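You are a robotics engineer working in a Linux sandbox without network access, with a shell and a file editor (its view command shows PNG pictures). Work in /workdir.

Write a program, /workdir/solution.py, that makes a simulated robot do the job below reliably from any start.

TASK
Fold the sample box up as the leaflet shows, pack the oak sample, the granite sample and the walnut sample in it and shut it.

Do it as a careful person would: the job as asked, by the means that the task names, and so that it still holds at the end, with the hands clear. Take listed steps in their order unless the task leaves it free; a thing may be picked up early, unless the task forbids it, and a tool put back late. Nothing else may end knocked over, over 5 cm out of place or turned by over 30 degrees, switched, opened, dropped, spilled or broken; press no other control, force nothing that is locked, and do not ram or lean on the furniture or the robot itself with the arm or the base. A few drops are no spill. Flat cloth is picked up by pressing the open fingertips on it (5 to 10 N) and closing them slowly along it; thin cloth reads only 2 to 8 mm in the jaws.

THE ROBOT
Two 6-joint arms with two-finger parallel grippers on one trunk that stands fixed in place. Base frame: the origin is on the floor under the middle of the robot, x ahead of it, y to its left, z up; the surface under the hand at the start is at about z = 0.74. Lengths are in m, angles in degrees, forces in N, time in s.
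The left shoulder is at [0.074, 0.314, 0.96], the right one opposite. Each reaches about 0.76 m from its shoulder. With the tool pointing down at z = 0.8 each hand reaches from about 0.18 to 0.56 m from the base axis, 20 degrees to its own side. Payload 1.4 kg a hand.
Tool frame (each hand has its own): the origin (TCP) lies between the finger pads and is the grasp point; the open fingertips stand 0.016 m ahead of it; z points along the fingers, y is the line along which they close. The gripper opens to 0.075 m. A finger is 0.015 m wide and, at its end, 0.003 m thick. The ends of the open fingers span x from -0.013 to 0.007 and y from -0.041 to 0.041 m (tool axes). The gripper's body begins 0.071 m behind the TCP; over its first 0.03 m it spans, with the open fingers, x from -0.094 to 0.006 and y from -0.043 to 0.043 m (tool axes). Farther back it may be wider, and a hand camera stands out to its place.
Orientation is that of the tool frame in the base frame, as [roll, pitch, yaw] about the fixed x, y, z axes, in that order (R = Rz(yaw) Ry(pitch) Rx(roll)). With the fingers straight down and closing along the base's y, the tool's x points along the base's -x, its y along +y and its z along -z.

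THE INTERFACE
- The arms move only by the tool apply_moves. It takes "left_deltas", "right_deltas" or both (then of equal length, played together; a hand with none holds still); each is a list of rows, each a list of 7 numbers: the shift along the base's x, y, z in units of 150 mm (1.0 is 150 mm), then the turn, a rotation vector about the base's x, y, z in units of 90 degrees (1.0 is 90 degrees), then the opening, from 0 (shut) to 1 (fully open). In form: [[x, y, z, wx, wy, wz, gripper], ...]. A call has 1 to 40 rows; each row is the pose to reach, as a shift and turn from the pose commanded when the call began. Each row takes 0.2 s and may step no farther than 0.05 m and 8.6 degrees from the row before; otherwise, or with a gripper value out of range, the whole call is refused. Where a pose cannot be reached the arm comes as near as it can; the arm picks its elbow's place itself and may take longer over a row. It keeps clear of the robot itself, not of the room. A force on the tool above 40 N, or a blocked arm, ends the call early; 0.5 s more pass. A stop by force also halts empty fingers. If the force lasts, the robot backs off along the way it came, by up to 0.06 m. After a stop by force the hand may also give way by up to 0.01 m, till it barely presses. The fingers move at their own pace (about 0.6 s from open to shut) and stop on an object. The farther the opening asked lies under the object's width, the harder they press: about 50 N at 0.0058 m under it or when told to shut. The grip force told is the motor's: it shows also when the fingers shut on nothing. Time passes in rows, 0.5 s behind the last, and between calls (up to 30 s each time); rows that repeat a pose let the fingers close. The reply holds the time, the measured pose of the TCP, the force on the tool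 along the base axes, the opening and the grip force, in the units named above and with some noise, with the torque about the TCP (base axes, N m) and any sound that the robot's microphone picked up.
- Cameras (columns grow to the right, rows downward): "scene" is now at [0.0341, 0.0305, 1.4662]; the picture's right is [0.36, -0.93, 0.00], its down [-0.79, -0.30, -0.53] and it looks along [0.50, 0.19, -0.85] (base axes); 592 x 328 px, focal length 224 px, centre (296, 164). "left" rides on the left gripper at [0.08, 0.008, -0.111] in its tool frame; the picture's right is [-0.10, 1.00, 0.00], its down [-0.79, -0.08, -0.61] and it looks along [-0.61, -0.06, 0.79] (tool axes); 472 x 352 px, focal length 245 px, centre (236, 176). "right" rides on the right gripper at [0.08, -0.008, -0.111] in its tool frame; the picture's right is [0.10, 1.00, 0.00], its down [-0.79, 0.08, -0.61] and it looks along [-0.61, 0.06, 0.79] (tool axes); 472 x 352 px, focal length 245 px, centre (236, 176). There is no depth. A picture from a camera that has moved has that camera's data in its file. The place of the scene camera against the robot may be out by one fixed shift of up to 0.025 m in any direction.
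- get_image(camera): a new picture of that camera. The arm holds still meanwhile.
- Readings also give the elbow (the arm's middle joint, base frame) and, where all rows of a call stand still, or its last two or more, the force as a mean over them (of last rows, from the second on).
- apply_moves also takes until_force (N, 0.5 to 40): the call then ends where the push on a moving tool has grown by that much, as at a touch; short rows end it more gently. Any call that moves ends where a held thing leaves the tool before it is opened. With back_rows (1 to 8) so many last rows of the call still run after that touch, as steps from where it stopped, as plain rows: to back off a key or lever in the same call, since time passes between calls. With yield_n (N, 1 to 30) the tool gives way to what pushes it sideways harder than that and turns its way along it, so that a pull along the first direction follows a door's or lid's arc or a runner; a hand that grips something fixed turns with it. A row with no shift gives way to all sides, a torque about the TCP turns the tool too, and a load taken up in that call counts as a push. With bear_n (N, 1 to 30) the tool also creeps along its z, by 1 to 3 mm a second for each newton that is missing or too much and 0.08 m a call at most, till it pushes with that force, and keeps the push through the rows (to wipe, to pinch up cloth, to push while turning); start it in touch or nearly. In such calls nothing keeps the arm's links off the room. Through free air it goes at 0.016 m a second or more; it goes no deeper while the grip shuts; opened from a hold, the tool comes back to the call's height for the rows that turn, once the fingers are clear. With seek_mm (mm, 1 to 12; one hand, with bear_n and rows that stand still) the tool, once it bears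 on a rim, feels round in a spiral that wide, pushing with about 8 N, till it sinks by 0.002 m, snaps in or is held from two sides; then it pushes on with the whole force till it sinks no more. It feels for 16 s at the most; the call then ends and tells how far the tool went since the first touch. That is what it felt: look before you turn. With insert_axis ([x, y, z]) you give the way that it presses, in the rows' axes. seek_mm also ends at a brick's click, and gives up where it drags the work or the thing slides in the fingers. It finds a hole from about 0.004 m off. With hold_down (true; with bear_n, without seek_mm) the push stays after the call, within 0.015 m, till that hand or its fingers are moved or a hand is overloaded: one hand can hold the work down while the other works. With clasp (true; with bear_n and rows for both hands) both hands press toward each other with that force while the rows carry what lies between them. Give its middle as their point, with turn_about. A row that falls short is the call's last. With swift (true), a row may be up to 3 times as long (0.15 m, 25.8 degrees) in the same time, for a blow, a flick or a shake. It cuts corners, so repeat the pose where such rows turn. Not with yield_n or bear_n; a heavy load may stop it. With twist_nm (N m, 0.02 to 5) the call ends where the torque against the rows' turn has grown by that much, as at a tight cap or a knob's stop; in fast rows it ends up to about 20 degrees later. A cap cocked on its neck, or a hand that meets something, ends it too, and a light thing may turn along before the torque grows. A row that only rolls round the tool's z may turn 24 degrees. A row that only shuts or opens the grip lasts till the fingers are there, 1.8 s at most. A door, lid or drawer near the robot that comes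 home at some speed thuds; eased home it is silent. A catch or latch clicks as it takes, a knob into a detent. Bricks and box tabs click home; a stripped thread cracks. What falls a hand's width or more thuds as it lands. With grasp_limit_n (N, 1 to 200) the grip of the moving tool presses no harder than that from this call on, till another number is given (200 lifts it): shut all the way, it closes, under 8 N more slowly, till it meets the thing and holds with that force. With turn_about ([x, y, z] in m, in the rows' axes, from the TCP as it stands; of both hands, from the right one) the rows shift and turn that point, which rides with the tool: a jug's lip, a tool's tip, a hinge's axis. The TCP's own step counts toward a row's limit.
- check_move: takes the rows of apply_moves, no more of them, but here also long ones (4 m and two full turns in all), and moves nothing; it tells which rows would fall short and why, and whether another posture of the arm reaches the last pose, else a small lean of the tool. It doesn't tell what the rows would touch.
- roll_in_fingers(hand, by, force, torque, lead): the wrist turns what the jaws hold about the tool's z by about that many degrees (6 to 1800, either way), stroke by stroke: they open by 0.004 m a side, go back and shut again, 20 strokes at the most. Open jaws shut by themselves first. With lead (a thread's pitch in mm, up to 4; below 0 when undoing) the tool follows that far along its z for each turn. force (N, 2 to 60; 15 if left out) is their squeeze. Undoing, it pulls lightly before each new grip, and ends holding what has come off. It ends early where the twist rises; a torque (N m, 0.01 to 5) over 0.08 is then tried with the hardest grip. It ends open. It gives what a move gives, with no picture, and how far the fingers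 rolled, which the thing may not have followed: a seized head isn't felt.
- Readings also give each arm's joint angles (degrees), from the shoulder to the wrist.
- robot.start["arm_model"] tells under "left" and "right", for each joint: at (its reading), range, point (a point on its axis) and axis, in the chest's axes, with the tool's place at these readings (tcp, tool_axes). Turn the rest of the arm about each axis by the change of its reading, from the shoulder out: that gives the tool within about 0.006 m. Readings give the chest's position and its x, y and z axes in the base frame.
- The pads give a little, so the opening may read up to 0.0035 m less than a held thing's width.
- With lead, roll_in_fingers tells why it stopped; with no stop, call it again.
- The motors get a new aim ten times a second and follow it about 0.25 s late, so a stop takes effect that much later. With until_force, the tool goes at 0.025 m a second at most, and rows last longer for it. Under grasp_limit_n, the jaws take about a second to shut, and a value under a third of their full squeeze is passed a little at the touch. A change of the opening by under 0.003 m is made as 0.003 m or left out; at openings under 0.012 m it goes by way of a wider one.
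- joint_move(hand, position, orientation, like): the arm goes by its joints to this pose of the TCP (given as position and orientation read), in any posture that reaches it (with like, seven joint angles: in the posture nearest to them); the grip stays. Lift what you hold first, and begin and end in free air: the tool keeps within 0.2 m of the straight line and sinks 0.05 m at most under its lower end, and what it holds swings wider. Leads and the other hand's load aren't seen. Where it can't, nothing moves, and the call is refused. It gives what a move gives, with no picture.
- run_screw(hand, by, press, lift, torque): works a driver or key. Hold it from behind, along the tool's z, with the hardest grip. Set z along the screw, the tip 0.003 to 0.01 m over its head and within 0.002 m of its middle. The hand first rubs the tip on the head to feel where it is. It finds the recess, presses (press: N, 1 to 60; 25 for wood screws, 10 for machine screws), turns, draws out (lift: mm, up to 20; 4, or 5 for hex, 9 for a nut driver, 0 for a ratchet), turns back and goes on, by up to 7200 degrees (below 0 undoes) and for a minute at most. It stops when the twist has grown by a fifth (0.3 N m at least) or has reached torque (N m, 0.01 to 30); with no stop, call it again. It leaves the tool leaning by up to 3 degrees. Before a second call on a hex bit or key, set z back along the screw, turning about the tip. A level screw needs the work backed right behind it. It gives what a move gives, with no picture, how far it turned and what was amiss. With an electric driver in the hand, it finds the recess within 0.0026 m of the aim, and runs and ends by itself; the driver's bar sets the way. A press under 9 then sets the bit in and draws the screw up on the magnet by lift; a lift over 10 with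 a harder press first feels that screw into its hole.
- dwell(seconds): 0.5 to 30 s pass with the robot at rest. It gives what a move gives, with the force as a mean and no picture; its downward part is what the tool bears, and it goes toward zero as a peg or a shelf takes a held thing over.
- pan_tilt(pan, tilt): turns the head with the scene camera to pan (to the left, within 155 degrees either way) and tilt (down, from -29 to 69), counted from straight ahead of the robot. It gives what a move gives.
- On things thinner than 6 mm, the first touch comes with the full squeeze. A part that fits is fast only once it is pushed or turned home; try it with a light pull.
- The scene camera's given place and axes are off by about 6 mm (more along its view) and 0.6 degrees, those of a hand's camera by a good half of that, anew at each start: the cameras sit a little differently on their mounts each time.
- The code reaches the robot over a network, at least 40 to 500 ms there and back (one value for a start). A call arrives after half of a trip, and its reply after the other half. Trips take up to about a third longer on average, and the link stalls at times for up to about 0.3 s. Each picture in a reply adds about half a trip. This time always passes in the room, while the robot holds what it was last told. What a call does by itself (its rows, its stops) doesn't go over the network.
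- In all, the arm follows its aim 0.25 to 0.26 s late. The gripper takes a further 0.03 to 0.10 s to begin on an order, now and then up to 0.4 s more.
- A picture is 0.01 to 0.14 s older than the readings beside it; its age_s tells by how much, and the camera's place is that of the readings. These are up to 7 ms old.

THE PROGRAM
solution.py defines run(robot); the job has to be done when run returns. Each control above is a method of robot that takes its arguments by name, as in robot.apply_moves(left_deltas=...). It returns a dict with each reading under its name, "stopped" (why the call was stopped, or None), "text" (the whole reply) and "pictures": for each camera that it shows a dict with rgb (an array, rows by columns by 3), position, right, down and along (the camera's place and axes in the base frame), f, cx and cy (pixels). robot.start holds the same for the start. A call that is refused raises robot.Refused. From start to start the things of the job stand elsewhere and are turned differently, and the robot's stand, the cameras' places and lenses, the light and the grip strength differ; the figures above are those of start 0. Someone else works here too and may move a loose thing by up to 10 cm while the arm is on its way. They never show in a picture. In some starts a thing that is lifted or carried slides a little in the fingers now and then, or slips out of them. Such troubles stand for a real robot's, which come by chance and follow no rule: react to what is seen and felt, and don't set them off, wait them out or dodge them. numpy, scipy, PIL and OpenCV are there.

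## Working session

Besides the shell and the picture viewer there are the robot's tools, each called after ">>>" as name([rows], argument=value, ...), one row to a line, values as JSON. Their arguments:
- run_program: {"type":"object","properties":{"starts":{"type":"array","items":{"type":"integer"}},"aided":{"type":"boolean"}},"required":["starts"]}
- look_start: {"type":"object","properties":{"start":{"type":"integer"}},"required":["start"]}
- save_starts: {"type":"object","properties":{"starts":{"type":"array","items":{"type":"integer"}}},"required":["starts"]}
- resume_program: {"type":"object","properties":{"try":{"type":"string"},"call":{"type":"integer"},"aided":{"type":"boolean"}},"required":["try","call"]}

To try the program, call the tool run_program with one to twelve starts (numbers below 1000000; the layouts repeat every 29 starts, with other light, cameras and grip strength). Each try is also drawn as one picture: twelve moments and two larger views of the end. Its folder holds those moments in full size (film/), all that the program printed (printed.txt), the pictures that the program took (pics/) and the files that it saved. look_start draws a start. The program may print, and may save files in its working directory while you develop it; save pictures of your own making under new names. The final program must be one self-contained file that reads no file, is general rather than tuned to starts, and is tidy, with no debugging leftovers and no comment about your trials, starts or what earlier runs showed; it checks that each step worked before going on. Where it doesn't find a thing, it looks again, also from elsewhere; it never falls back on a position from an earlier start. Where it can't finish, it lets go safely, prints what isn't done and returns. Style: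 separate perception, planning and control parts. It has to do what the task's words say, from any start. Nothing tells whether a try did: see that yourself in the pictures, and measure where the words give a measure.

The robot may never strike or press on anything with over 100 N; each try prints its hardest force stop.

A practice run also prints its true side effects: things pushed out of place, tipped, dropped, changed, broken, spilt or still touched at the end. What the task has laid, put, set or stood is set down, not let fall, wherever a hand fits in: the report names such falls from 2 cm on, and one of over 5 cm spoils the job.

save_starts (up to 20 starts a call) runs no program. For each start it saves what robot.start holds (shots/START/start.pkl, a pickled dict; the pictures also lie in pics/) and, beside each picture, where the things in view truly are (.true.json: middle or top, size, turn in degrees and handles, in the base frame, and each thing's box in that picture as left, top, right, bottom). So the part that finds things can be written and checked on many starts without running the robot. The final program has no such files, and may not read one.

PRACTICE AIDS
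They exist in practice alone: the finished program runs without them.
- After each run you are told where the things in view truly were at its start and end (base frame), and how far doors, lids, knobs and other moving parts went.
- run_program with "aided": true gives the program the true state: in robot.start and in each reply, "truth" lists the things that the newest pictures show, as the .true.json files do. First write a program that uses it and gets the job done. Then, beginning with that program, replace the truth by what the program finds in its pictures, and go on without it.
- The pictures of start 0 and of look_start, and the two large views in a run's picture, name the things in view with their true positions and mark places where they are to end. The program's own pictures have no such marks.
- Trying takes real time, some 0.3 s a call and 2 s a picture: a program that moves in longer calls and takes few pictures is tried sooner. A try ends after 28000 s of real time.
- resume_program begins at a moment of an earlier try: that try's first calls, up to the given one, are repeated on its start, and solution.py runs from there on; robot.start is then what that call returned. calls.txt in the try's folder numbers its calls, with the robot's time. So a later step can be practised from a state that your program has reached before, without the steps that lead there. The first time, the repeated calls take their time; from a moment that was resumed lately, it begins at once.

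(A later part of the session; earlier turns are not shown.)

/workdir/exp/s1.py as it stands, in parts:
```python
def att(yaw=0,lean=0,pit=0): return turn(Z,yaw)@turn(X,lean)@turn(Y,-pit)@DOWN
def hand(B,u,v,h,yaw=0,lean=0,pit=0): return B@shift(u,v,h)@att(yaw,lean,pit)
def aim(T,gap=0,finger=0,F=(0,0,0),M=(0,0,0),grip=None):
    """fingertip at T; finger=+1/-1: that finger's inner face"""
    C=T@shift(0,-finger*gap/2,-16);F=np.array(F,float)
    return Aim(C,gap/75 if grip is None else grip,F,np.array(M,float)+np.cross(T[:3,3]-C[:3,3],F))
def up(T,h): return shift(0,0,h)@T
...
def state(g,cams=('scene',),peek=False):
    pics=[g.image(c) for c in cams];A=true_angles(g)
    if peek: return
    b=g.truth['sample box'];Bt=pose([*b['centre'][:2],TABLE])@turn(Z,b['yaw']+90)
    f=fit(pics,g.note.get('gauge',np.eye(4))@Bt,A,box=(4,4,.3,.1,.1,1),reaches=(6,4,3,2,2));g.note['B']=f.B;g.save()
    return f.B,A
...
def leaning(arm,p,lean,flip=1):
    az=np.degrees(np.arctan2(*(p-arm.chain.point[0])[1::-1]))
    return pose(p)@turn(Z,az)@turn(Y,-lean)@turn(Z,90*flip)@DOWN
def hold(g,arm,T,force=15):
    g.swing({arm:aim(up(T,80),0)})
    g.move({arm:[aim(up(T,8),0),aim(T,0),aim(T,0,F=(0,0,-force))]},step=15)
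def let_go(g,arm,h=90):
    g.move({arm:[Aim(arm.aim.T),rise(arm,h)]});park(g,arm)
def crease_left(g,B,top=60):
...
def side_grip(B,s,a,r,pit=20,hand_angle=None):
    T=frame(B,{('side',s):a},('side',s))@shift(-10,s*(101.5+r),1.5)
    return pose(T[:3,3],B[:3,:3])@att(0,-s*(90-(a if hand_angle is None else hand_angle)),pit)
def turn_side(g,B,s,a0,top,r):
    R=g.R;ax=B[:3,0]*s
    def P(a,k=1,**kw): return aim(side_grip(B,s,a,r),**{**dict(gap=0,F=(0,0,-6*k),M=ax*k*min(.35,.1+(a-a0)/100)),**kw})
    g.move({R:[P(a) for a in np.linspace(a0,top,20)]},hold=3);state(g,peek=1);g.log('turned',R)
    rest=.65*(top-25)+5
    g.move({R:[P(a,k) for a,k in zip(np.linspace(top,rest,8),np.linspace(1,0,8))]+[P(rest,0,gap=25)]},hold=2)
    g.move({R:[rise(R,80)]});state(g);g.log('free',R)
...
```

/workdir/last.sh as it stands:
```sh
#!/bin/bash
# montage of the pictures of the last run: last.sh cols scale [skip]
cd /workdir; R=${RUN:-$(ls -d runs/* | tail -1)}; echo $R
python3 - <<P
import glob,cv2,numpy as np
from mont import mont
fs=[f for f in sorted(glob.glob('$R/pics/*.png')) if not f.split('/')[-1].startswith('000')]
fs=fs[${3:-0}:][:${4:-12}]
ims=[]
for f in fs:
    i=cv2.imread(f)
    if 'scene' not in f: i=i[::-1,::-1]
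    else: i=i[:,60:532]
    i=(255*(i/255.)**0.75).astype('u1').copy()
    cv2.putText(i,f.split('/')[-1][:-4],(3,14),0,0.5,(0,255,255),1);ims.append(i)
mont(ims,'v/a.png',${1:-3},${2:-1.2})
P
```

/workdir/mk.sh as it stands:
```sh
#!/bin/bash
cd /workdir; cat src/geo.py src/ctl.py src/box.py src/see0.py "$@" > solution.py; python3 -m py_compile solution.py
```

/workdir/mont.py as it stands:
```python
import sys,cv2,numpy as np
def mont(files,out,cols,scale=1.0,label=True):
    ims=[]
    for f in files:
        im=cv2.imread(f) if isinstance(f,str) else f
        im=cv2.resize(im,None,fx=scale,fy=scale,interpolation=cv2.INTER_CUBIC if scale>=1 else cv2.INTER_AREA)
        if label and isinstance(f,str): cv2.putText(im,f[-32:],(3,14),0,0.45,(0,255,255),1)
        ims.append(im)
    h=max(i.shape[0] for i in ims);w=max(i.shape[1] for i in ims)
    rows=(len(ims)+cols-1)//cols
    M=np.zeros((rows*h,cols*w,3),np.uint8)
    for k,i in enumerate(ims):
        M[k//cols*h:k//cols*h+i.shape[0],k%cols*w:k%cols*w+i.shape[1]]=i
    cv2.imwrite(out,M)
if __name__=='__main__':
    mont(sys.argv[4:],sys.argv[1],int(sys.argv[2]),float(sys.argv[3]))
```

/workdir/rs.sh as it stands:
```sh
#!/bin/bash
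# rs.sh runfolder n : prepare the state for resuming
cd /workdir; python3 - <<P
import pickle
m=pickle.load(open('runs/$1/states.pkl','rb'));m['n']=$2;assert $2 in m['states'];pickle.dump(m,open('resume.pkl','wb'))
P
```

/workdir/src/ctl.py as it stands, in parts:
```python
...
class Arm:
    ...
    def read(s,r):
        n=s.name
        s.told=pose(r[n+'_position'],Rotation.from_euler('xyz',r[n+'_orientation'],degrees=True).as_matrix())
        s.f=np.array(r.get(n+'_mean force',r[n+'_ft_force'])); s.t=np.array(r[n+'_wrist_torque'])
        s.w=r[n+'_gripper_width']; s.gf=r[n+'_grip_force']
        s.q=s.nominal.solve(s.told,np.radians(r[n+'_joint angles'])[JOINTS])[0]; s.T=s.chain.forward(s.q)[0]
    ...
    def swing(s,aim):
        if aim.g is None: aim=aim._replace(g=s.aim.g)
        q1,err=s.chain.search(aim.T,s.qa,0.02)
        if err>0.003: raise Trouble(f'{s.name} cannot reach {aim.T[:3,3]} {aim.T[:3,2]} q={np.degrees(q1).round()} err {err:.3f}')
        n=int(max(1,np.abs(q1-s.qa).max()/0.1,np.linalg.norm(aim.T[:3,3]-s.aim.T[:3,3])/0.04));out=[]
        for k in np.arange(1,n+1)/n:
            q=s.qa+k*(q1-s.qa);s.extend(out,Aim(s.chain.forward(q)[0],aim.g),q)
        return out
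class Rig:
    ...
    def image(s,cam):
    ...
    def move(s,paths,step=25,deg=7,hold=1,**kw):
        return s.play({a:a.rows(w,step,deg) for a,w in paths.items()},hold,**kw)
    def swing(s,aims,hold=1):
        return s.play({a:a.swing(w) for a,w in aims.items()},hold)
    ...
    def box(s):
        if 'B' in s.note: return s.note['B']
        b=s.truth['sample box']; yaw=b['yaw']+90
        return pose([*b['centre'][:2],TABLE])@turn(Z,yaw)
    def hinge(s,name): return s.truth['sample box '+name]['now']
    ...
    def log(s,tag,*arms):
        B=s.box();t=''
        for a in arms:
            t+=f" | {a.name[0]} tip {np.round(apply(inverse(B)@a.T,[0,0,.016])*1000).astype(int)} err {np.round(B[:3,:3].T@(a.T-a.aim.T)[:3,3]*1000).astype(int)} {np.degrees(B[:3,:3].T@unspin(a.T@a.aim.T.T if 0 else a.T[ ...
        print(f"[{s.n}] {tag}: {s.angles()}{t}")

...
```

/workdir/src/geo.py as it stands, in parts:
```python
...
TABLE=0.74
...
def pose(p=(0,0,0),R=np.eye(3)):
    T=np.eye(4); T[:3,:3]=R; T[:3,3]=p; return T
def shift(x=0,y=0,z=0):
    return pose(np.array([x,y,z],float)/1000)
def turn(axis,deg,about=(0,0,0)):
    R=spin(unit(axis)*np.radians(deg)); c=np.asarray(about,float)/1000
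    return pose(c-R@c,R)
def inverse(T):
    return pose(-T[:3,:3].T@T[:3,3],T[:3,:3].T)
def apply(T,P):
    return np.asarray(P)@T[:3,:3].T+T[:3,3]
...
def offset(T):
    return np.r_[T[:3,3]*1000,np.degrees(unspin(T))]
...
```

```bash
cd /workdir; cat src/box.py src/see0.py
```

```text
Panel=namedtuple('Panel','parent about axis outline')
def panels():
    def both(half): return half+[(u,-v) for u,v in half[::-1]]
    P={'floor':Panel(None,None,None,both([(-76.5,101.5),(76.5,101.5)])),
       'front':Panel('floor',(-76.5,0,1.5),Y,both([(-125.6,101),(-76.5,101)])),
       'top':Panel('front',(-125.6,0,1.5),Y,both([(-132.4,98.5),(-125.6,98.5)])),
       'inner':Panel('top',(-132.4,0,1.5),Y,both([(-180.3,96),(-132.4,98.5)])),
       'back':Panel('floor',(76.5,0,1.5),-Y,both([(76.5,100.5),(125.4,100.5)])),
       'lid':Panel('back',(125.4,0,1.5),-Y,both([(125.4,97),(269.5,97)])),
       'tuck':Panel('lid',(269.5,0,1.5),-Y,both([(269.5,91),(310,79.5)]))}
    for s in (1,-1):
        m=lambda pts:[(u,v*s) for u,v in pts][::s]
        P['side',s]=Panel('floor',(0,101.5*s,1.5),X*s,m([(-73.2,150.5),(73.2,150.5),(73.2,101.5),(-73.2,101.5)]))
        P['front ear',s]=Panel(('side',s),(-73.2,0,1.5),Y,m([(-133,103),(-133,139.5),(-114,148.7),(-73.2,148.7),(-73.2,103)]))
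        P['back ear',s]=Panel(('side',s),(73.2,0,1.5),-Y,m([(73.2,148),(111,148),(130,138.5),(130,103),(73.2,103)]))
        P['wing',s]=Panel('lid',(0,97*s,1.5),X*s,m([(131,97),(137,111),(149,123),(173,137.3),(246,137.3),(263,97)]))
    return P
PANELS=panels()
def frame(B,angles,name):
    p=PANELS[name]
    return B if p.parent is None else frame(B,angles,p.parent)@turn(p.axis,angles.get(name,0),p.about)
TRUE={'front':'front wall','top':'wall top','inner':'inner wall','back':'back wall','lid':'lid','tuck':'lid flap',**{(k,s):f"{'left' if s>0 else 'right'} {n}" for s in (1,-1) for k,n in (('side','side'),('front ear','front ear'),('back ear','back ear'),('wing','lid wing'))}}
class Picture:
    def __init__(s,p):
        s.rgb=p['rgb'];s.f=p['f'];s.c=np.array([p['cx'],p['cy']])-.5
        s.T=pose(p['position'],Rotation.from_matrix(np.c_[p['right'],p['down'],p['along']]).as_matrix())
        a=cv2.GaussianBlur(s.rgb.astype('f4'),(0,0),0.7)+3
        s.chroma=np.log(a[...,0]/a[...,2]);s.light=np.log(a.mean(2));s.free=np.ones(s.light.shape,'u1')
        s.spread=np.array([1.2]*3+[.2]*3)
    def pixels(s,Q): return Q[...,:2]/np.maximum(Q[...,2:],.01)*s.f+s.c
    def rays(s,x): return np.concatenate([(x-s.c)/s.f,np.ones(x.shape[:-1]+(1,))],-1)
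    def hide(s,points,grow=3):
        Q=apply(inverse(s.T),points)
        if Q[:,2].max()>.02:
            hull=cv2.convexHull(s.pixels(Q).clip(-9e3,9e3).astype('i4'))
            cv2.fillConvexPoly(s.free,hull,0);cv2.polylines(s.free,[hull],True,0,2*grow)
def sample(img,x): return map_coordinates(img,[x[...,1],x[...,0]],order=1,mode='nearest')
def hand_hulls(T,width):
    h=width*500
    parts=[[(x,s*(h+y),z) for z,xs,t in rows for x in xs for y in (0,t)] for s in (1,-1) for rows in ([(16,(7,-5),3),(0,(7,-20),6)],[(0,(7,-20),6),(-52,(7,-66),22),(-72,(7,-84),22)])]
    parts.append([(x,y,z) for x in (-94,12) for y in (-62,62) for z in (-69,-100)])
    return [apply(T,np.array(p)/1000) for p in parts]
def cube(p,r): return p+r*(np.indices((2,2,2)).reshape(3,-1).T*2-1)
def arm_hulls(T,width,joints):
    ends=[*joints[1:5],apply(T,[-.044,0,-.1]),apply(T,[.07,0,-.13])]
    return hand_hulls(T,width)+[np.r_[cube(a,.04),cube(b,.04)] for a,b in zip(ends,ends[1:])]
def rim_points(name,step=5):
    poly=np.array(PANELS[name].outline,float);rows=[]
    hinges=[p for k,p in PANELS.items() if p.parent is not None and name in (k,p.parent)]
    for a,b in zip(poly,np.roll(poly,-1,0)):
        n=int(np.linalg.norm(b-a)//step);d=unit(b-a)
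        if any(np.abs(np.cross(np.c_[[a,b],[1.5,1.5]]-h.about,h.axis)).max()<.2 for h in hinges): continue
        rows+=[np.r_[a+(b-a)*(k+.5)/n,0,d,0] for k in range(n)]
    return np.reshape(rows,(-1,6))
NAMES=list(PANELS);HINGES=NAMES[1:]
def lineage(k): return [] if PANELS[k].parent is None else [k]+lineage(PANELS[k].parent)
RIM=np.concatenate([np.c_[r,np.full(len(r),i)] for i,k in enumerate(NAMES) for r in [rim_points(k)]])
MOVED=np.array([[h in lineage(k) for h in HINGES] for k in NAMES])
def all_frames(B,angles):
    F={'floor':B}
    for k in HINGES: p=PANELS[k];F[k]=F[p.parent]@turn(p.axis,angles.get(k,0),p.about)
    return np.array([F[k] for k in NAMES])
def depth(F,rays):
    """distance along each ray (as a multiple of it) to each panel, inf where it misses"""
    out=np.full((len(F),len(rays)),np.inf)
    for i,T in enumerate(F):
        o=-T[:3,3]@T[:3,:3]*1000;d=rays@T[:3,:3]*1000
        t=(1.5-o[2])/np.where(np.abs(d[:,2])<1e-9,1e-9,d[:,2]);q=o[:2]+t[:,None]*d[:,:2]
        a=np.array(PANELS[NAMES[i]].outline,float);e=np.roll(a,-1,0)-a
        inside=((q[:,None,0]-a[:,0])*e[:,1]-(q[:,None,1]-a[:,1])*e[:,0]>=0).all(1)&(t>0)
        out[i,inside]=t[inside]
    return out
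Edges=namedtuple('Edges','x n Q panel bare')
def visible_edges(p,F,rim=RIM):
    i=rim[:,6].astype(int);R=F[i,:3,:3]
    Q=np.einsum('nij,nj->ni',R,rim[:,:3]/1000)+F[i,:3,3];D=np.einsum('nij,nj->ni',R,rim[:,3:6]);up=R[:,:,2]
    out=np.cross(up,D);side=np.cross(Q,D);side*=np.sign((side*out).sum(1))[:,None]
    Q=Q+up*np.where((side*up).sum(1)>0,.003,.0007)[:,None]
    n=side[:,:2]/np.linalg.norm(side[:,:2],axis=1)[:,None];x=p.pixels(Q);H,W=p.free.shape
    ok=(Q[:,2]>.03)&(x[:,0]>4)&(x[:,0]<W-5)&(x[:,1]>4)&(x[:,1]<H-5)
    x,n,Q,i=x[ok],n[ok],Q[ok],i[ok];k=np.arange(len(i))
    t=depth(F,Q);t[i,k]=np.inf;beyond=depth(F,p.rays(x+4*n))
    ok=(t.min(0)>.985)&(sample(p.free,x)>0)&(np.abs(beyond-Q[:,2]).min(0)>.008)
    return Edges(x[ok],n[ok],Q[ok],i[ok],np.isinf(beyond.min(0))[ok])
def contrast(p,e,s):
    G=e.x[:,None]+s[None,:,None]*e.n[:,None];h=1.3*e.n[:,None]
    dc=sample(p.chroma,G-h)-sample(p.chroma,G+h);dl=np.abs(sample(p.light,G-h)-sample(p.light,G+h))
    return np.where(e.bare[:,None],dc,dl)*(sample(p.free,G)>0)
def measure(p,e,reach):
    s=np.arange(-reach-.5,reach+.6,.5);g=contrast(p,e,s)
    k=np.clip((np.minimum(g,.5)*(1-.4*(s/reach)**2)).argmax(1),1,len(s)-2);i=np.arange(len(k));a,b,c=g[i,k-1],g[i,k],g[i,k+1]
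    d=s[k]+.5*np.clip(.5*(a-c)/np.minimum(a-2*b+c,-1e-6),-1.5,1.5)
    return d,(b>np.where(e.bare,.12,.08))&(a>0)&(c>0)
Fit=namedtuple('Fit','B angles sure cameras doubt share')
def fit(pics,B,angles,loose={},box=(10,10,.3,.1,.1,3),reaches=(12,8,5,3,2,2)):
    nh=len(HINGES);spread=np.r_[box,[loose.get(k,1e-3) for k in HINGES],np.ravel([p.spread for p in pics])]
    x=np.zeros(len(spread));a0=np.array([angles.get(k,0.) for k in HINGES])
    def unpack(x): return B@nudge(x[:6]),dict(zip(HINGES,a0+x[6:6+nh])),[p.T@nudge(c) for p,c in zip(pics,x[6+nh:].reshape(-1,6))]
    for reach in reaches:
        B1,A,cams=unpack(x);W=all_frames(B1,A);Js=[];ds=[];ws=[];tried=[]
        for j,(p,T) in enumerate(zip(pics,cams)):
            F=inverse(T)@W;e=visible_edges(p,F);d,ok=measure(p,e,reach);Q=e.Q
            g=np.c_[e.n,-(e.n*Q[:,:2]).sum(1)/Q[:,2]]*p.f/Q[:,2:]
            J=np.zeros((len(Q),len(x)));R=F[0,:3,:3]
            J[:,:6]=np.c_[g@R/1000,np.radians(np.cross(Q-F[0,:3,3],g)@R)]
            for h,k in enumerate(HINGES):
                P=PANELS[k];J[:,6+h]=np.radians(np.cross(Q-apply(F[h+1],np.array(P.about)/1000),g)@(F[h+1,:3,:3]@P.axis))*MOVED[e.panel,h]
            J[:,6+nh+6*j:12+nh+6*j]=-np.c_[g/1000,np.radians(np.cross(Q,g))]
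            Js.append(J[ok]);ds.append(d[ok]);ws.append(np.where(e.bare,1,.4)[ok]);tried.append(len(ok))
        J,d,w0=map(np.concatenate,(Js,ds,ws));dx=np.zeros(len(x));w=w0
        for _ in range(6):
            r=d-J@dx;w=w0/(1+(r/max(.5,reach/5))**2)/max(.7,reach/2)**2
            H=J.T@(w[:,None]*J)+np.diag(spread**-2.);dx=np.linalg.solve(H,J.T@(w*d)-x/spread**2)
        x=x+dx
    B1,A,cams=unpack(x);C=np.linalg.inv(H)
    return Fit(B1,A,dict(zip(HINGES,np.sqrt(np.diag(C))[6:])),cams,C,((np.abs(r)<1).sum(),sum(tried)))
TIPS=np.array([[5.4,39.2,16],[5.4,-39.2,16]])/1000
def find_tips(pics):
    p=pics[0];a=np.exp(np.percentile([q.light for q in pics],70,axis=0)).astype('f4');out=[];r=20;z=6
    for x in p.pixels(apply(inverse(p.mount),TIPS)):
        im=cv2.warpAffine(a,np.array([[1/z,0,x[0]-r],[0,1/z,x[1]-r]]),(2*r*z,2*r*z),flags=cv2.WARP_INVERSE_MAP|cv2.INTER_CUBIC)
        m=(im<(np.median(im[:6*z])+np.percentile(im[-5*z:],15))/2).astype('u1');lab=cv2.connectedComponents(m)[1]
        yy,xx=np.nonzero(lab==np.bincount(lab[-1][lab[-1]>0]).argmax())
        out.append(np.array([xx[yy<=yy.min()+2*z].mean(),yy.min()])/z+x-r)
    return np.array(out)
SPREAD=np.r_[[.7,.7,1,2.5,2.5,2.5],[5]*3,[.4]*3,[3.5]*3,[.4]*3]
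def calibrate(arm,pics,B,slack):
    seen=[]
    for p in pics:
        p.spread=np.array([20]*3+[4]*3);f=fit([p],B,{},box=[1e-3]*6,reaches=(30,20,12,8,5,3,2,2))
        if f.share[0]>60: seen.append((p,inverse(B)@f.cameras[0],np.linalg.cholesky(np.linalg.inv(f.doubt[-6:,-6:]+np.diag([.7]*3+[.15]*3)**2)).T))
    tips=find_tips(pics);p0=pics[0]
    place=lambda x:B@nudge([x[18],x[19],0,0,0,x[20]])
    def res(x):
        c=arm.nominal.corrected(x);K=nudge(x[12:18])
        r=[W@offset(inverse(c.forward(p.q)[0]@p.mount@K)@place(x)@M) for p,M,W in seen]
        return np.r_[np.ravel(r),(p0.pixels(apply(inverse(p0.mount@K),TIPS))-tips).ravel()/.4,x/np.r_[SPREAD,slack,slack,slack/5]]
    o=least_squares(res,np.r_[arm.fix,0,0,0],loss='soft_l1',f_scale=2)
    print(arm.name,len(seen),'views',o.x.round(1),'rms',np.sqrt((o.fun[:-25].reshape(-1,6)**2).mean(0)).round(1))
    arm.correct(o.x[:18]);return place(o.x)
```

```bash
cd /workdir; cat exp/s1.py exp/r.py; cat exp/e14.py; ls runs
```

```text
def att(yaw=0,lean=0,pit=0): return turn(Z,yaw)@turn(X,lean)@turn(Y,-pit)@DOWN
def hand(B,u,v,h,yaw=0,lean=0,pit=0): return B@shift(u,v,h)@att(yaw,lean,pit)
def aim(T,gap=0,finger=0,F=(0,0,0),M=(0,0,0),grip=None):
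    """fingertip at T; finger=+1/-1: that finger's inner face"""
    C=T@shift(0,-finger*gap/2,-16);F=np.array(F,float)
    return Aim(C,gap/75 if grip is None else grip,F,np.array(M,float)+np.cross(T[:3,3]-C[:3,3],F))
def up(T,h): return shift(0,0,h)@T
def rise(a,h,g=None): return Aim(up(a.aim.T,h),g)
VIEWS={'right':[(-60,0,130,0,0,0),(-30,-130,100,0,55,25),(-20,110,110,0,-50,30),(0,-60,140,85,0,0),(0,40,140,-85,0,0),(60,-30,130,30,10,30),(-60,-50,100,-40,-10,10),(20,0,150,10,25,5)],
 'left':[(-40,130,140,-60,0,25),(-60,100,110,-90,0,30),(-100,80,120,-20,-30,15),(0,140,130,-100,20,35),(-100,60,100,0,-35,10),(40,130,110,-50,0,45),(-60,180,180,-60,0,15),(20,130,110,30,-45,0),(-60,100,100,-140,35,0)]}
def calib(g,a,B,slack):
    pics=[];B0=pose(B[:3,3])
    for w in VIEWS[a.name]:
        for k in (0,1,2,3):
            T=hand(B0,*w);T[:3,3]+=.03*k*unit((a.chain.point[0]-T[:3,3])*[1,1,0])
            try: g.swing({a:Aim(T,1)});break
            except Trouble as e: pass
        else: print('skip',w);continue
        pics.append(g.image(a.name))
    g.swing({a:Aim(PARK[a.name])})
    g.note['B']=calibrate(a,pics,B,slack);g.save();return g.note['B']
def true_angles(g): return {k:g.truth['sample box '+n]['now'] for k,n in TRUE.items() if 'sample box '+n in g.truth}
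def state(g,cams=('scene',),peek=False):
    pics=[g.image(c) for c in cams];A=true_angles(g)
    if peek: return
    b=g.truth['sample box'];Bt=pose([*b['centre'][:2],TABLE])@turn(Z,b['yaw']+90)
    f=fit(pics,g.note.get('gauge',np.eye(4))@Bt,A,box=(4,4,.3,.1,.1,1),reaches=(6,4,3,2,2));g.note['B']=f.B;g.save()
    return f.B,A
def survey(g,T):
    g.swing({g.R:Aim(T,1)});return state(g,('right',))
def park(g,*arms): g.swing({a:Aim(PARK[a.name]) for a in arms})
def drag(g,B,goal,N=7):
    R=g.R;p0=B[:3,3]+.003*Z;d=np.r_[goal-p0[:2],0];T0=pose(p0)@att(0,0,8);T1=pose(d)@T0;F=-N*Z+.45*N*unit(d)
    g.swing({R:aim(up(T0,70),0)})
    g.move({R:[aim(up(T0,8),0),aim(T0,0),aim(T0,0,F=-N*Z)]},step=15);g.log('pressed',R)
    g.move({R:[aim(T0,0,F=F),aim(T1,0,F=F)]},step=12)
    g.log('dragged',R)
    g.move({R:[aim(T1,0,F=-N*Z),aim(T1,0),aim(up(T1,80),0)]})
def leaning(arm,p,lean,flip=1):
    az=np.degrees(np.arctan2(*(p-arm.chain.point[0])[1::-1]))
    return pose(p)@turn(Z,az)@turn(Y,-lean)@turn(Z,90*flip)@DOWN
def hold(g,arm,T,force=15):
    g.swing({arm:aim(up(T,80),0)})
    g.move({arm:[aim(up(T,8),0),aim(T,0),aim(T,0,F=(0,0,-force))]},step=15)
def let_go(g,arm,h=90):
    g.move({arm:[Aim(arm.aim.T),rise(arm,h)]});park(g,arm)
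def crease_left(g,B,top=60):
    L,R=g.L,g.R
    H0=leaning(L,apply(B,[0,.118,.004]),35)
    hold(g,L,H0,9);g.log('hold',L)
    T=lambda v,h=0: hand(B,0,v,h,0,14,10)
    g.swing({R:aim(T(-175,70),75,-1)})
    v=B[:3,1]
    g.move({R:[aim(T(-165,8),75,-1),aim(T(-165),75,-1,F=(0,0,-2)),aim(T(-151),75,-1,F=(0,0,-2)+v),aim(T(-151),75,-1,F=6*v-1.5*Z)]},step=12);g.log('push',R)
    def P(a,push,depth):
        H=B@turn(X,-a,(0,101.5,1.5))
        return aim(H@shift(0,-151+depth,-depth*2)@att(0,14+a*.6,10+a*.25),75,-1,F=push*H[:3,1]+1.5*H[:3,2])
    g.move({R:[P(a,5-a/30,a/12) for a in range(3,top+1,3)]},step=15);state(g,peek=1);g.log('up',R,L)
    g.move({R:[P(a,1,5) for a in range(top,9,-10)]+[aim(B@shift(0,-190,50)@att(0,20,12),75,-1)]},step=20)
    B,A=state(g);g.log('back',R,L)
def side_grip(B,s,a,r,pit=20,hand_angle=None):
    T=frame(B,{('side',s):a},('side',s))@shift(-10,s*(101.5+r),1.5)
    return pose(T[:3,3],B[:3,:3])@att(0,-s*(90-(a if hand_angle is None else hand_angle)),pit)
def turn_side(g,B,s,a0,top,r):
    R=g.R;ax=B[:3,0]*s
    def P(a,k=1,**kw): return aim(side_grip(B,s,a,r),**{**dict(gap=0,F=(0,0,-6*k),M=ax*k*min(.35,.1+(a-a0)/100)),**kw})
    g.move({R:[P(a) for a in np.linspace(a0,top,20)]},hold=3);state(g,peek=1);g.log('turned',R)
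    rest=.65*(top-25)+5
    g.move({R:[P(a,k) for a,k in zip(np.linspace(top,rest,8),np.linspace(1,0,8))]+[P(rest,0,gap=25)]},hold=2)
    g.move({R:[rise(R,80)]});state(g);g.log('free',R)
def begin(g):
    L,R=g.L,g.R
    g.head(-25,55);park(g,L,R)
    p=g.image('scene');Bt=g.box();B=calib(g,R,Bt,10)
    g.note['gauge']=pose(B[:3,3]-Bt[:3,3])
    f=fit([p],B,{},box=[1e-3]*6,reaches=(15,10,6,4,3,2,2));g.note['scene']=inverse(p.T)@f.cameras[0];print('scene',offset(g.note['scene']).round(1),f.share)
    return B
def run1(robot):
    g=Rig(robot);L,R=g.L,g.R
    B=begin(g)
    drag(g,B,np.array([.41,-.31]),10);park(g,R)
    B,A=state(g);B1,A=survey(g,hand(B,-40,0,170));print('scene vs hand',offset(inverse(B)@B1).round(1));B=B1;park(g,R)
    g.log('there');B=calib(g,L,B,.7)
    crease_left(g,B)
def run(robot):
    g=Rig(robot);L,R=g.L,g.R;B=g.box()
    hold(g,L,leaning(L,apply(B,[0,.118,.004]),35),9)
    v=B[:3,1]
    for lean,pit,push,dz,stp in [(14,0,6,2,3),(14,0,9,2,5),(5,0,6,3,5),(0,0,6,3,5),(-5,0,7,3,5),(25,0,7,3,5),(5,0,4,3,5),(5,0,7,3,1.5),(14,0,7,4,10)]:
        T=lambda y,h=0: hand(B,0,y,h,0,lean,pit)
        gap=75 if lean>4 else 0
        g.swing({R:aim(T(-170,50),gap,-1)})
        e=-151 if gap else -154
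        g.move({R:[aim(T(e-12,8),gap,-1),aim(T(e-12),gap,-1,F=-dz*Z),aim(T(e),gap,-1,F=-dz*Z+1.5*v),aim(T(e),gap,-1,F=push*v-dz*Z)]},step=12,hold=2)
        p=apply(inverse(B)@R.T,[0,-gap/2000,.016])*1000
        def P(a):
            H=B@turn(X,-a,(0,101.5,1.5))
            return aim(H@shift(0,e,0)@att(0,lean,pit),gap,-1,F=push*H[:3,1]+1*H[:3,2])
        g.move({R:[P(a) for a in np.arange(stp,15.1,stp)]},step=45,hold=1);g.image('scene');b=g.truth['sample box']
        print((lean,pit,push,dz,stp),'tip',p.round(1),'tilt',b['tilt'],b['centre'],g.hinge('right side'),(apply(inverse(B@turn(X,-b['tilt'],(0,101.5,1.5)))@R.T,[0,-gap/2000,.016])*1000).round())
        g.move({R:[P(5),aim(T(-175,30),gap,-1)]},step=30)
        g.image('scene');b=g.truth['sample box'];B=pose(B[:3,3]*[0,0,1]+np.r_[b['centre'][:2],0]+g.note['gauge'][:3,3],B[:3,:3])
def run(robot):
    g=Rig(robot);L,Rr=g.L,g.Rt;L.g=0;Rr.g=0
    g.image('scene')
    c,B=g.box(); u,v=B[:,0],B[:,1]
    W=lambda a,b,h: c+B@np.array([a,b,h])/1000
    R0=rot(u,55)@rot(v,-20)@frame(D,x=-u)
    def P(a,dz=-0.012,r=22):
        R=rot(u,35-a)@R0
        return (tp(W(-10,-101.5,1.5)+rot(u,-a)@-v*r/1000,R)+[0,0,dz],R)
    g.move({Rr:[(Rr.cp,Rr.cR,0.15),(*P(35,0.002,28),0.15),(*P(35,0.002,28),0)]},hold=3);g.log('re',Rr)
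    cur=35
    for a,t in ((90,0),(90,30),(90,30),(130,0),(145,0),(160,0),(160,20)):
        g.move({Rr:[P(x,r=28) for x in np.linspace(cur,a,6)]},turn=8,hold=1)
        if t: g.take(robot.dwell(seconds=t))
        print('fold',a,t,g.angles(),np.round(B.T@Rr.f,1)[1:],'tq',(B.T@Rr.t)[0].round(2),Rr.w)
        if a==160 and t==0: g.image('right');g.image('scene')
        cur=a*0.55-5
        g.move({Rr:[P((a+cur)/2,0.002,28),(*P(cur,0.004,28),0.4)]},hold=3)
        print('   free',g.angles())
        if a==160 and t: break
        c,B=g.box(); u,v=B[:,0],B[:,1];cur=g.T('sample box right side')['now']
        g.move({Rr:[(*P(cur,0.002,28),0.4),(*P(cur,0.002,28),0.0)]},hold=3)
    g.move({Rr:[(Rr.cp+[0,0,0.1],Rr.cR,0.7)]},hold=3); g.log('open',Rr)
003_start11
004_start11
005_start11
006_start11
007_start4
008_start4
009_start4
010_start4
011_start4
012_start4
013_start4
014_start4
015_start4
016_start4
017_start15
018_start15
019_start15
020_start15
021_start15
022_start15
023_start2
024_start4
025_start4
026_start15
026_start26
026_start27
026_start4
027_start2
028_start2
029_start2
030_start2
031_start2
```

View /workdir/start0/pics/000_scene.png

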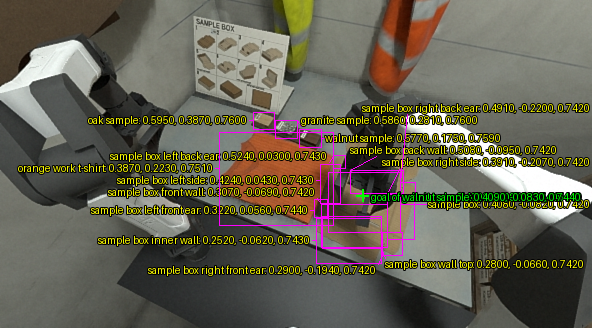

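```bash
cd /workdir; python3 - <<'P'
s=open('exp/s1.py').read()
a=s.index('def crease_left');b=s.index('def side_grip')
s=s[:a]+'''def crease_left(g,B,top=66):
    L,R=g.L,g.R;v=B[:3,1]
    hold(g,L,leaning(L,apply(B,[0,.118,.004]),35),9);g.log('hold',L)
    T=lambda y,h=0: hand(B,0,y,h,0,5,0)
    g.swing({R:aim(T(-170,50),75,-1)})
    g.move({R:[aim(T(-163,8),75,-1),aim(T(-163),75,-1,F=-3*Z),aim(T(-151),75,-1,F=-3*Z+1.5*v),aim(T(-151),75,-1,F=5.5*v-3*Z)]},step=12,hold=2);g.log('push',R)
    def P(a,push,depth,lean,pit):
        H=B@turn(X,-a,(0,101.5,1.5))
        return aim(pose(apply(H,[0,-.151,0]),B[:3,:3])@att(0,lean,pit)@shift(0,0,depth),75,-1,F=push*H[:3,1]+np.interp(a,[5,25],[1,2])*H[:3,2])
    f=lambda a,x,y:np.interp(a,x,y)
    g.move({R:[P(a,f(a,[20,50],[5.5,1]),f(a,[30,60],[0,14]),f(a,[10,35,66],[5,22,10]),f(a,[25,66],[0,22])) for a in range(3,top+1,3)]},step=45,hold=2);state(g,peek=1);g.log('up',R,L)
    g.move({R:[P(a,0,14,f(a,[10,35,66],[40,35,10]),f(a,[25,66],[15,22])) for a in range(top,11,-9)]+[aim(hand(B,0,-190,45,0,40,15),75,-1)]},step=30)
    state(g,peek=1);g.log('back',R,L)
def grab_right(g,B,t):
    L,R=g.L,g.R
    H=B@turn(X,-t,(0,101.5,1.5))
    G=lambda r: pose(apply(H,[-.01,-.1015-r/1000,.0015]),B[:3,:3])@att(0,55,20)
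    g.move({R:[aim(G(25)@shift(0,0,-50),30),aim(G(25),30)]},hold=2);g.log('fork',R)
    g.image('right')
    g.move({R:[aim(G(25),0)]},hold=4);state(g,peek=1);g.log('pinch',R)
    let_go(g,L);state(g,peek=1);g.log('carry',R)
'''+s[b:]
open('exp/s1.py','w').write(s)
P
cat > exp/r.py <<'P'
def run(robot):
    g=Rig(robot);L,R=g.L,g.R;B=g.box()
    crease_left(g,B)
    grab_right(g,B,g.hinge('left side'))
P
./mk.sh exp/s1.py exp/r.py; ./rs.sh 029_start2 48
```

```text
(no output)
```

>>> resume_program(try="029_start2", call=48, aided=true)

```text
start 2: the program ran to its end; ended at 125 s after 15 calls; force stops 0; side effects: none; picture: runs/032_start2/film.png
truly, at the start (base frame, m): sample box middle [0.454, -0.297, 0.741], turned -126.0 degrees; oak sample middle [0.657, 0.135, 0.758], turned -178.0 degrees; sample box inside top [0.456, -0.298, 0.743], turned -126.0 degrees; granite sample middle [0.661, 0.029, 0.758], turned -178.0 degrees; walnut sample middle [0.665, -0.077, 0.758], turned -178.0 degrees; orange work t-shirt middle [0.437, 0.073, 0.751], its own corners (two of the hem, then the upper outer ends) [[0.392, 0.23, 0.749], [0.484, 0.23, 0.75], [0.537, 0.128, 0.75], [0.336, 0.128, 0.75]], the middle of its top edge [0.437, 0.256, 0.742], 28% lying open; sample box inner wall middle [0.328, -0.204, 0.741], turned to -0.0 degrees (shut 90.0, open 0.0); sample box wall top middle [0.35, -0.22, 0.741], turned to -0.0 degrees (shut 90.0, open 0.0); sample box front wall middle [0.373, -0.236, 0.741], turned to -0.0 degrees (shut 90.0, open 0.0); sample box right front ear middle [0.297, -0.337, 0.741], turned to -0.0 degrees (shut 90.0, open 0.0); sample box left front ear middle [0.447, -0.134, 0.741], turned to -0.0 degrees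 (shut 90.0, open 0.0); sample box right side middle [0.379, -0.398, 0.741], turned to 0.0 degrees (shut 90.0, open 0.0); sample box left side middle [0.529, -0.195, 0.741], turned to 0.0 degrees (shut 90.0, open 0.0); sample box back wall middle [0.536, -0.357, 0.741], turned to -0.0 degrees (shut 90.0, open 0.0); sample box right back ear middle [0.461, -0.458, 0.741], turned to 0.0 degrees (shut 90.0, open 0.0); sample box left back ear middle [0.61, -0.255, 0.741], turned to 0.0 degrees (shut 90.0, open 0.0)
truly, at the end (base frame, m): sample box middle [0.43, -0.309, 0.742], turned -123.0 degrees; oak sample middle [0.657, 0.135, 0.758], turned -178.0 degrees; sample box inside top [0.431, -0.31, 0.743], turned -123.0 degrees; granite sample middle [0.661, 0.029, 0.758], turned -178.0 degrees; walnut sample middle [0.665, -0.077, 0.758], turned -178.0 degrees; sample box right side middle [0.361, -0.415, 0.742], turned to 0.0 degrees (shut 90.0, open 0.0); sample box right front ear middle [0.275, -0.358, 0.742], turned to -0.0 degrees (shut 90.0, open 0.0); sample box right back ear middle [0.445, -0.47, 0.742], turned to -0.0 degrees (shut 90.0, open 0.0); sample box front wall middle [0.345, -0.253, 0.742], turned to 0.1 degrees (shut 90.0, open 0.0); sample box wall top middle [0.322, -0.238, 0.742], turned to -0.0 degrees (shut 90.0, open 0.0); sample box back wall middle [0.515, -0.364, 0.742], turned to 0.0 degrees (shut 90.0, open 0.0); sample box inner wall middle [0.299, -0.223, 0.742], turned to -0.0 degrees (shut 90.0, open 0.0); sample box right lid wing middle [0.534, -0.516, 0.742], turned to -0.0 degrees (shut 90.0, open 0.0); sample box lid middle [0.595, -0.417, 0.742], turned to 0.0 degrees (shut 90.0, open 0.0); sample box left side middle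 [0.499, -0.204, 0.746], turned to 10.5 degrees (shut 90.0, open 0.0); sample box left front ear middle [0.413, -0.148, 0.747], turned to 1.3 degrees (shut 90.0, open 0.0)
truly, parts that move: sample box inner wall turns from 90 (shut) to 0 (open) degrees: -0 at the start, -0 to -0 on the way, -0 at the end; sample box wall top turns from 90 (shut) to 0 (open) degrees: -0 at the start, -0 to -0 on the way, -0 at the end; sample box front wall turns from 90 (shut) to 0 (open) degrees: -0 at the start, -0 to 2.2 on the way, 0.1 at the end; sample box right front ear turns from 90 (shut) to 0 (open) degrees: -0 at the start, -0.3 to -0 on the way, -0 at the end; sample box left front ear turns from 90 (shut) to 0 (open) degrees: -0 at the start, -0 to 1.9 on the way, 1.3 at the end; sample box right side turns from 90 (shut) to 0 (open) degrees: 0 at the start, 0 to 12.5 on the way, 0 at the end; sample box left side turns from 90 (shut) to 0 (open) degrees: 0 at the start, 0 to 55.5 on the way, 10.5 at the end; sample box back wall turns from 90 (shut) to 0 (open) degrees: -0 at the start, -0 to 14.3 on the way, 0 at the end
[50] hold: box [0.425, -0.307, 0.741] -35.0 t0  | l tip [ -6 115   0] err [-6 -3 -4] [0 1 0] F [ 1  0 11] w0
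[52] push: box [0.425, -0.306, 0.742] -35.0 t0  | r tip [  -1 -111    4] err [-1  3  1] [1 0 0] F [-4 -7  5] w75
[54] up: box [0.45, -0.267, 0.83] -38.0 t57 FW=2 LFE=2 RS=12 LS=56 BW=14 | r tip [ -4  15 226] err [ -9 -20   1] [-4  2 -1] F [-4 -8  3] w75 | l tip [ -5 115   3] err [-5 -3 -1] [-1  1 -1] F [ 0  1 12] w0
[56] back: box [0.43, -0.308, 0.744] -33.0 t1  | r tip [   0 -161   69] err [0 1 0] [0 0 0] F [-2  4  1] w75 | l tip [ -5 116   0] err [-4 -2 -4] [0 1 0] F [ 0  1 10] w0
  says: ["right hand out of reach, approached as far as the arm can: row 2 (row 2: the arm would meet the robot's body; short by 0.016 m and 5.0 degrees)"]
[57] fork: box [0.43, -0.308, 0.744] -33.0 t1  | r tip [ -10 -162   56] err [0 0 0] [0 0 0] F [1 1 4] w45
[60] pinch: box [0.43, -0.308, 0.744] -33.0 t1  | r tip [  -5 -121   14] err [4 5 6] [ 3 -1 -1] F [ 0 -2  2] w0
[63] carry: box [0.43, -0.309, 0.742] -33.0 t0 LS=10 | r tip [  -6 -121   14] err [4 5 6] [ 3  0 -1] F [ 0 -2  2] w0
```

View /workdir/runs/032_start2/film.png

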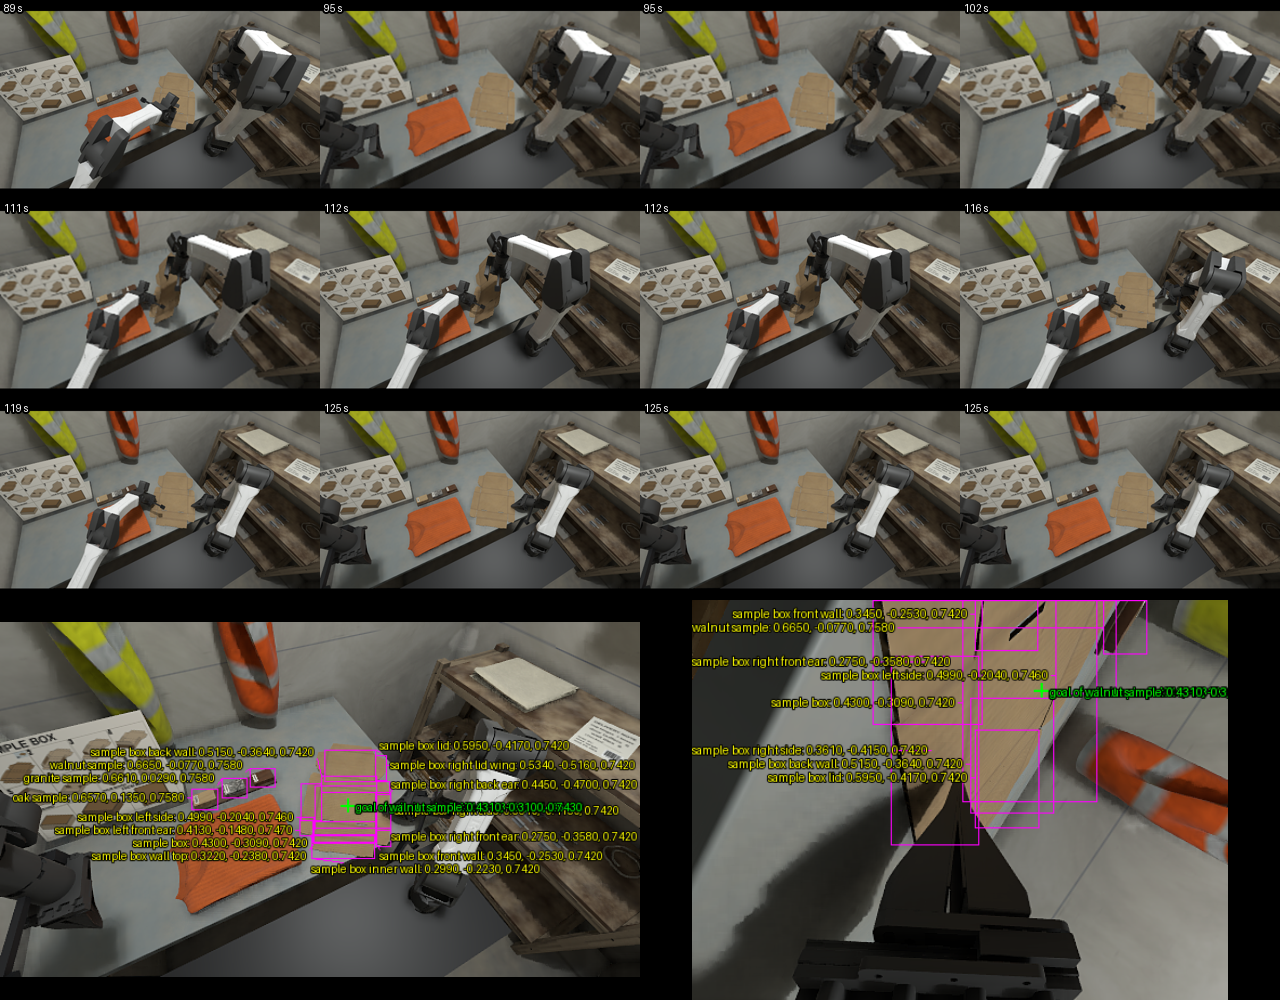

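```bash
cd /workdir; python3 - <<'P'
s=open('exp/s1.py').read()
a=s.index('    f=lambda a,x,y:np.interp');b=s.index('def side_grip')
s=s[:a]+'''    f=np.interp
    g.move({R:[P(a,f(a,[20,45],[5.5,1]),f(a,[25,54],[0,24]),f(a,[8,36,54],[5,36,34]),f(a,[15,54],[0,15])) for a in range(3,55,3)]},step=45,hold=2);state(g,peek=1);g.log('up',R,L)
    def G(a,gap=0,k=1):
        H=B@turn(X,-a,(0,101.5,1.5))
        return aim(pose(apply(H,[0,-.127,0]),B[:3,:3])@att(0,88-a,f(a,[15,54,80],[0,15,25])),gap,-1,F=1.7*k*H[:3,2]+f(a,[54,70],[0,2])*H[:3,1])
    g.move({R:[G(54,75)]+[G(54,x) for x in (60,45,30,15,0)]},hold=3);state(g,peek=1);g.log('pinch',R,L)
    g.move({R:[G(a) for a in range(58,top+1,4)]},hold=2);state(g,peek=1);g.log('top',R,L)
    g.move({R:[G(a,0,(a-45)/(top-45)) for a in range(top,44,-4)]},hold=2)
    let_go(g,L);state(g,peek=1);g.log('held',R)
def carry(g,C):
    R=g.R
    G=lambda h,a=35:aim(up(side_grip(C,-1,a,25),h))
    g.move({R:[G(70)]},step=15,deg=4);state(g,peek=1);g.log('over',R)
    g.move({R:[G(0)]},step=15);g.note['B']=C;state(g);g.log('down',R);print(offset(inverse(C)@g.box()).round(1))
'''+s[b:]
s=s.replace('def crease_left(g,B,top=66)','def crease_left(g,B,top=86)').replace('@shift(-10,s*(101.5+r)','@shift(0,s*(101.5+r)')
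open('exp/s1.py','w').write(s)
P
cat > exp/r.py <<'P'
def run(robot):
    g=Rig(robot);L,R=g.L,g.R;B=g.box()
    crease_left(g,B)
    carry(g,pose([.41,-.30,TABLE]))
    turn_side(g,g.box(),-1,35,150,25)
P
./mk.sh exp/s1.py exp/r.py
```

```text
(no output)
```

>>> resume_program(try="029_start2", call=48, aided=true)

```text
start 2: the program ran to its end; ended at 142 s after 23 calls; force stops 1, the hardest at 40 N; side effects: none; picture: runs/033_start2/film.png
truly, at the start (base frame, m): sample box middle [0.454, -0.297, 0.741], turned -126.0 degrees; oak sample middle [0.657, 0.135, 0.758], turned -178.0 degrees; sample box inside top [0.456, -0.298, 0.743], turned -126.0 degrees; granite sample middle [0.661, 0.029, 0.758], turned -178.0 degrees; walnut sample middle [0.665, -0.077, 0.758], turned -178.0 degrees; orange work t-shirt middle [0.437, 0.073, 0.751], its own corners (two of the hem, then the upper outer ends) [[0.392, 0.23, 0.749], [0.484, 0.23, 0.75], [0.537, 0.128, 0.75], [0.336, 0.128, 0.75]], the middle of its top edge [0.437, 0.256, 0.742], 28% lying open; sample box inner wall middle [0.328, -0.204, 0.741], turned to -0.0 degrees (shut 90.0, open 0.0); sample box wall top middle [0.35, -0.22, 0.741], turned to -0.0 degrees (shut 90.0, open 0.0); sample box front wall middle [0.373, -0.236, 0.741], turned to -0.0 degrees (shut 90.0, open 0.0); sample box right front ear middle [0.297, -0.337, 0.741], turned to -0.0 degrees (shut 90.0, open 0.0); sample box left front ear middle [0.447, -0.134, 0.741], turned to -0.0 degrees (shut 90.0, open 0.0); sample box right side middle [0.379, -0.398, 0.741], turned to 0.0 degrees (shut 90.0, open 0.0); sample box left side middle [0.529, -0.195, 0.741], turned to 0.0 degrees (shut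 90.0, open 0.0); sample box back wall middle [0.536, -0.357, 0.741], turned to -0.0 degrees (shut 90.0, open 0.0); sample box right back ear middle [0.461, -0.458, 0.741], turned to 0.0 degrees (shut 90.0, open 0.0); sample box left back ear middle [0.61, -0.255, 0.741], turned to 0.0 degrees (shut 90.0, open 0.0)
truly, at the end (base frame, m): sample box middle [0.442, -0.309, 0.741], turned -120.0 degrees; oak sample middle [0.657, 0.135, 0.758], turned -178.0 degrees; sample box inside top [0.443, -0.31, 0.743], turned -120.0 degrees; granite sample middle [0.661, 0.029, 0.758], turned -178.0 degrees; walnut sample middle [0.665, -0.077, 0.758], turned -178.0 degrees; sample box right side middle [0.379, -0.418, 0.742], turned to 0.0 degrees (shut 90.0, open 0.0); sample box right back ear middle [0.467, -0.468, 0.742], turned to 1.3 degrees (shut 90.0, open 0.0); sample box right front ear middle [0.29, -0.367, 0.742], turned to 1.2 degrees (shut 90.0, open 0.0); sample box front wall middle [0.354, -0.259, 0.742], turned to 0.5 degrees (shut 90.0, open 0.0); sample box back wall middle [0.53, -0.359, 0.742], turned to 0.7 degrees (shut 90.0, open 0.0); sample box wall top middle [0.33, -0.245, 0.742], turned to -0.0 degrees (shut 90.0, open 0.0); sample box inner wall middle [0.306, -0.231, 0.742], turned to -0.0 degrees (shut 90.0, open 0.0); sample box right lid wing middle [0.558, -0.509, 0.742], turned to -0.0 degrees (shut 90.0, open 0.0); sample box lid middle [0.613, -0.407, 0.742], turned to -0.9 degrees (shut 90.0, open 0.0); sample box left side middle [0.504, -0.2, 0.746], turned to 11.3 degrees (shut 90.0, open 0.0); sample box left back ear middle [0.592, -0.25, 0.747], turned to 1.3 degrees (shut 90.0, open 0.0)
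truly, parts that move: sample box inner wall turns from 90 (shut) to 0 (open) degrees: -0 at the start, -0 to -0 on the way, -0 at the end; sample box wall top turns from 90 (shut) to 0 (open) degrees: -0 at the start, -0 to -0 on the way, -0 at the end; sample box front wall turns from 90 (shut) to 0 (open) degrees: -0 at the start, -0 to 0.7 on the way, 0.5 at the end; sample box right front ear turns from 90 (shut) to 0 (open) degrees: -0 at the start, -0 to 1.2 on the way, 1.2 at the end; sample box left front ear turns from 90 (shut) to 0 (open) degrees: -0 at the start, -0 to 1.3 on the way, 1.3 at the end; sample box right side turns from 90 (shut) to 0 (open) degrees: 0 at the start, 0 to 10.8 on the way, 0 at the end; sample box left side turns from 90 (shut) to 0 (open) degrees: 0 at the start, 0 to 47.7 on the way, 11.3 at the end; sample box back wall turns from 90 (shut) to 0 (open) degrees: -0 at the start, -0 to 15.6 on the way, 0.7 at the end
[50] hold: box [0.425, -0.307, 0.741] -35.0 t0  | l tip [ -7 115   0] err [-7 -3 -4] [0 1 0] F [-3  1 12] w0
[52] push: box [0.425, -0.306, 0.742] -35.0 t0  | r tip [  -1 -111    4] err [-1  3  1] [1 0 0] F [-3 -7  5] w75
[54] up: box [0.459, -0.277, 0.818] -30.0 t48 RS=11 LS=48 BW=16 | r tip [ 19 -16 217] err [ 12 -11  10] [-2 -3 -2] F [ 1 -8  4] w75 | l tip [ -3 122   1] err [-3  4 -3] [0 1 0] F [ 1  1 11] w0
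  says: ['stopped in row 7 (left hand): the force on the tool passed its limit at 40 N (the readings are from after the stop); the commanded pose is now the measured one']
[56] pinch: box [0.444, -0.31, 0.741] -29.0 t0 LS=11 | r tip [  5 -31 193] err [0 0 0] [0 0 0] F [ 0  0 -1] w0 | l tip [  5 122  10] err [5 4 6] [-1 -1  1] F [ 8 -1  0] w0
[58] top: box [0.444, -0.31, 0.741] -29.0 t0 LS=11 | r tip [  1  93 231] err [0 9 2] [1 0 1] F [-4 -5 -3] w0 | l tip [  5 122  10] err [5 4 6] [-1 -1  1] F [-3  1  1] w0
  says: ['left hand out of reach, approached as far as the arm can: row 5 (row 5: the arm is stretched; short by 0.022 m and 0.0 degrees)']
[62] held: box [0.444, -0.309, 0.741] -29.0 t0 LS=11 | r tip [  3 -58 170] err [3 0 5] [ 0 -1 -1] F [0 1 2] w0
[64] over: box [0.444, -0.309, 0.741] -29.0 t0 LS=11 | r tip [  55 -108   94] err [3 1 8] [ 1 -1 -1] F [-7  3  1] w0
[66] down: box [0.444, -0.309, 0.741] -29.0 t0 LS=11 | r tip [  26 -121   22] err [3 0 7] [ 1 -1 -1] F [-4  2  2] w0
[ 39.9  -5.2   0.   -0.   -0.  -29.1]
[68] turned: box [0.442, -0.309, 0.741] -30.0 t0 LS=11 | r tip [ -3 -79   8] err [-3  1 -6] [1 1 0] F [-3 -5  4] w0
[71] free: box [0.442, -0.309, 0.741] -30.0 t0 LS=11 | r tip [   6 -103  113] err [ 3 -1  7] [ 0 -1  0] F [-1  1 -3] w25
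```

```bash
cd /workdir; ls runs/033_start2/film; sed -n 50,60p runs/033_start2/calls.txt | cut -c1-250; ./last.sh 3 1.0 0 3
```

```text
00_89s.png
01_95s.png
02_102s.png
03_111s.png
04_113s.png
05_116s.png
06_125s.png
07_125s.png
08_127s.png
09_135s.png
10_142s.png
11_142s.png
50 101.6 s apply_moves
51 103.6 s apply_moves
52 106.0 s apply_moves
53 110.6 s apply_moves
54 110.8 s get_image
55 112.8 s apply_moves
56 112.9 s get_image
57 115.6 s apply_moves
58 115.7 s get_image
59 119.0 s apply_moves
60 120.6 s apply_moves
runs/033_start2
```

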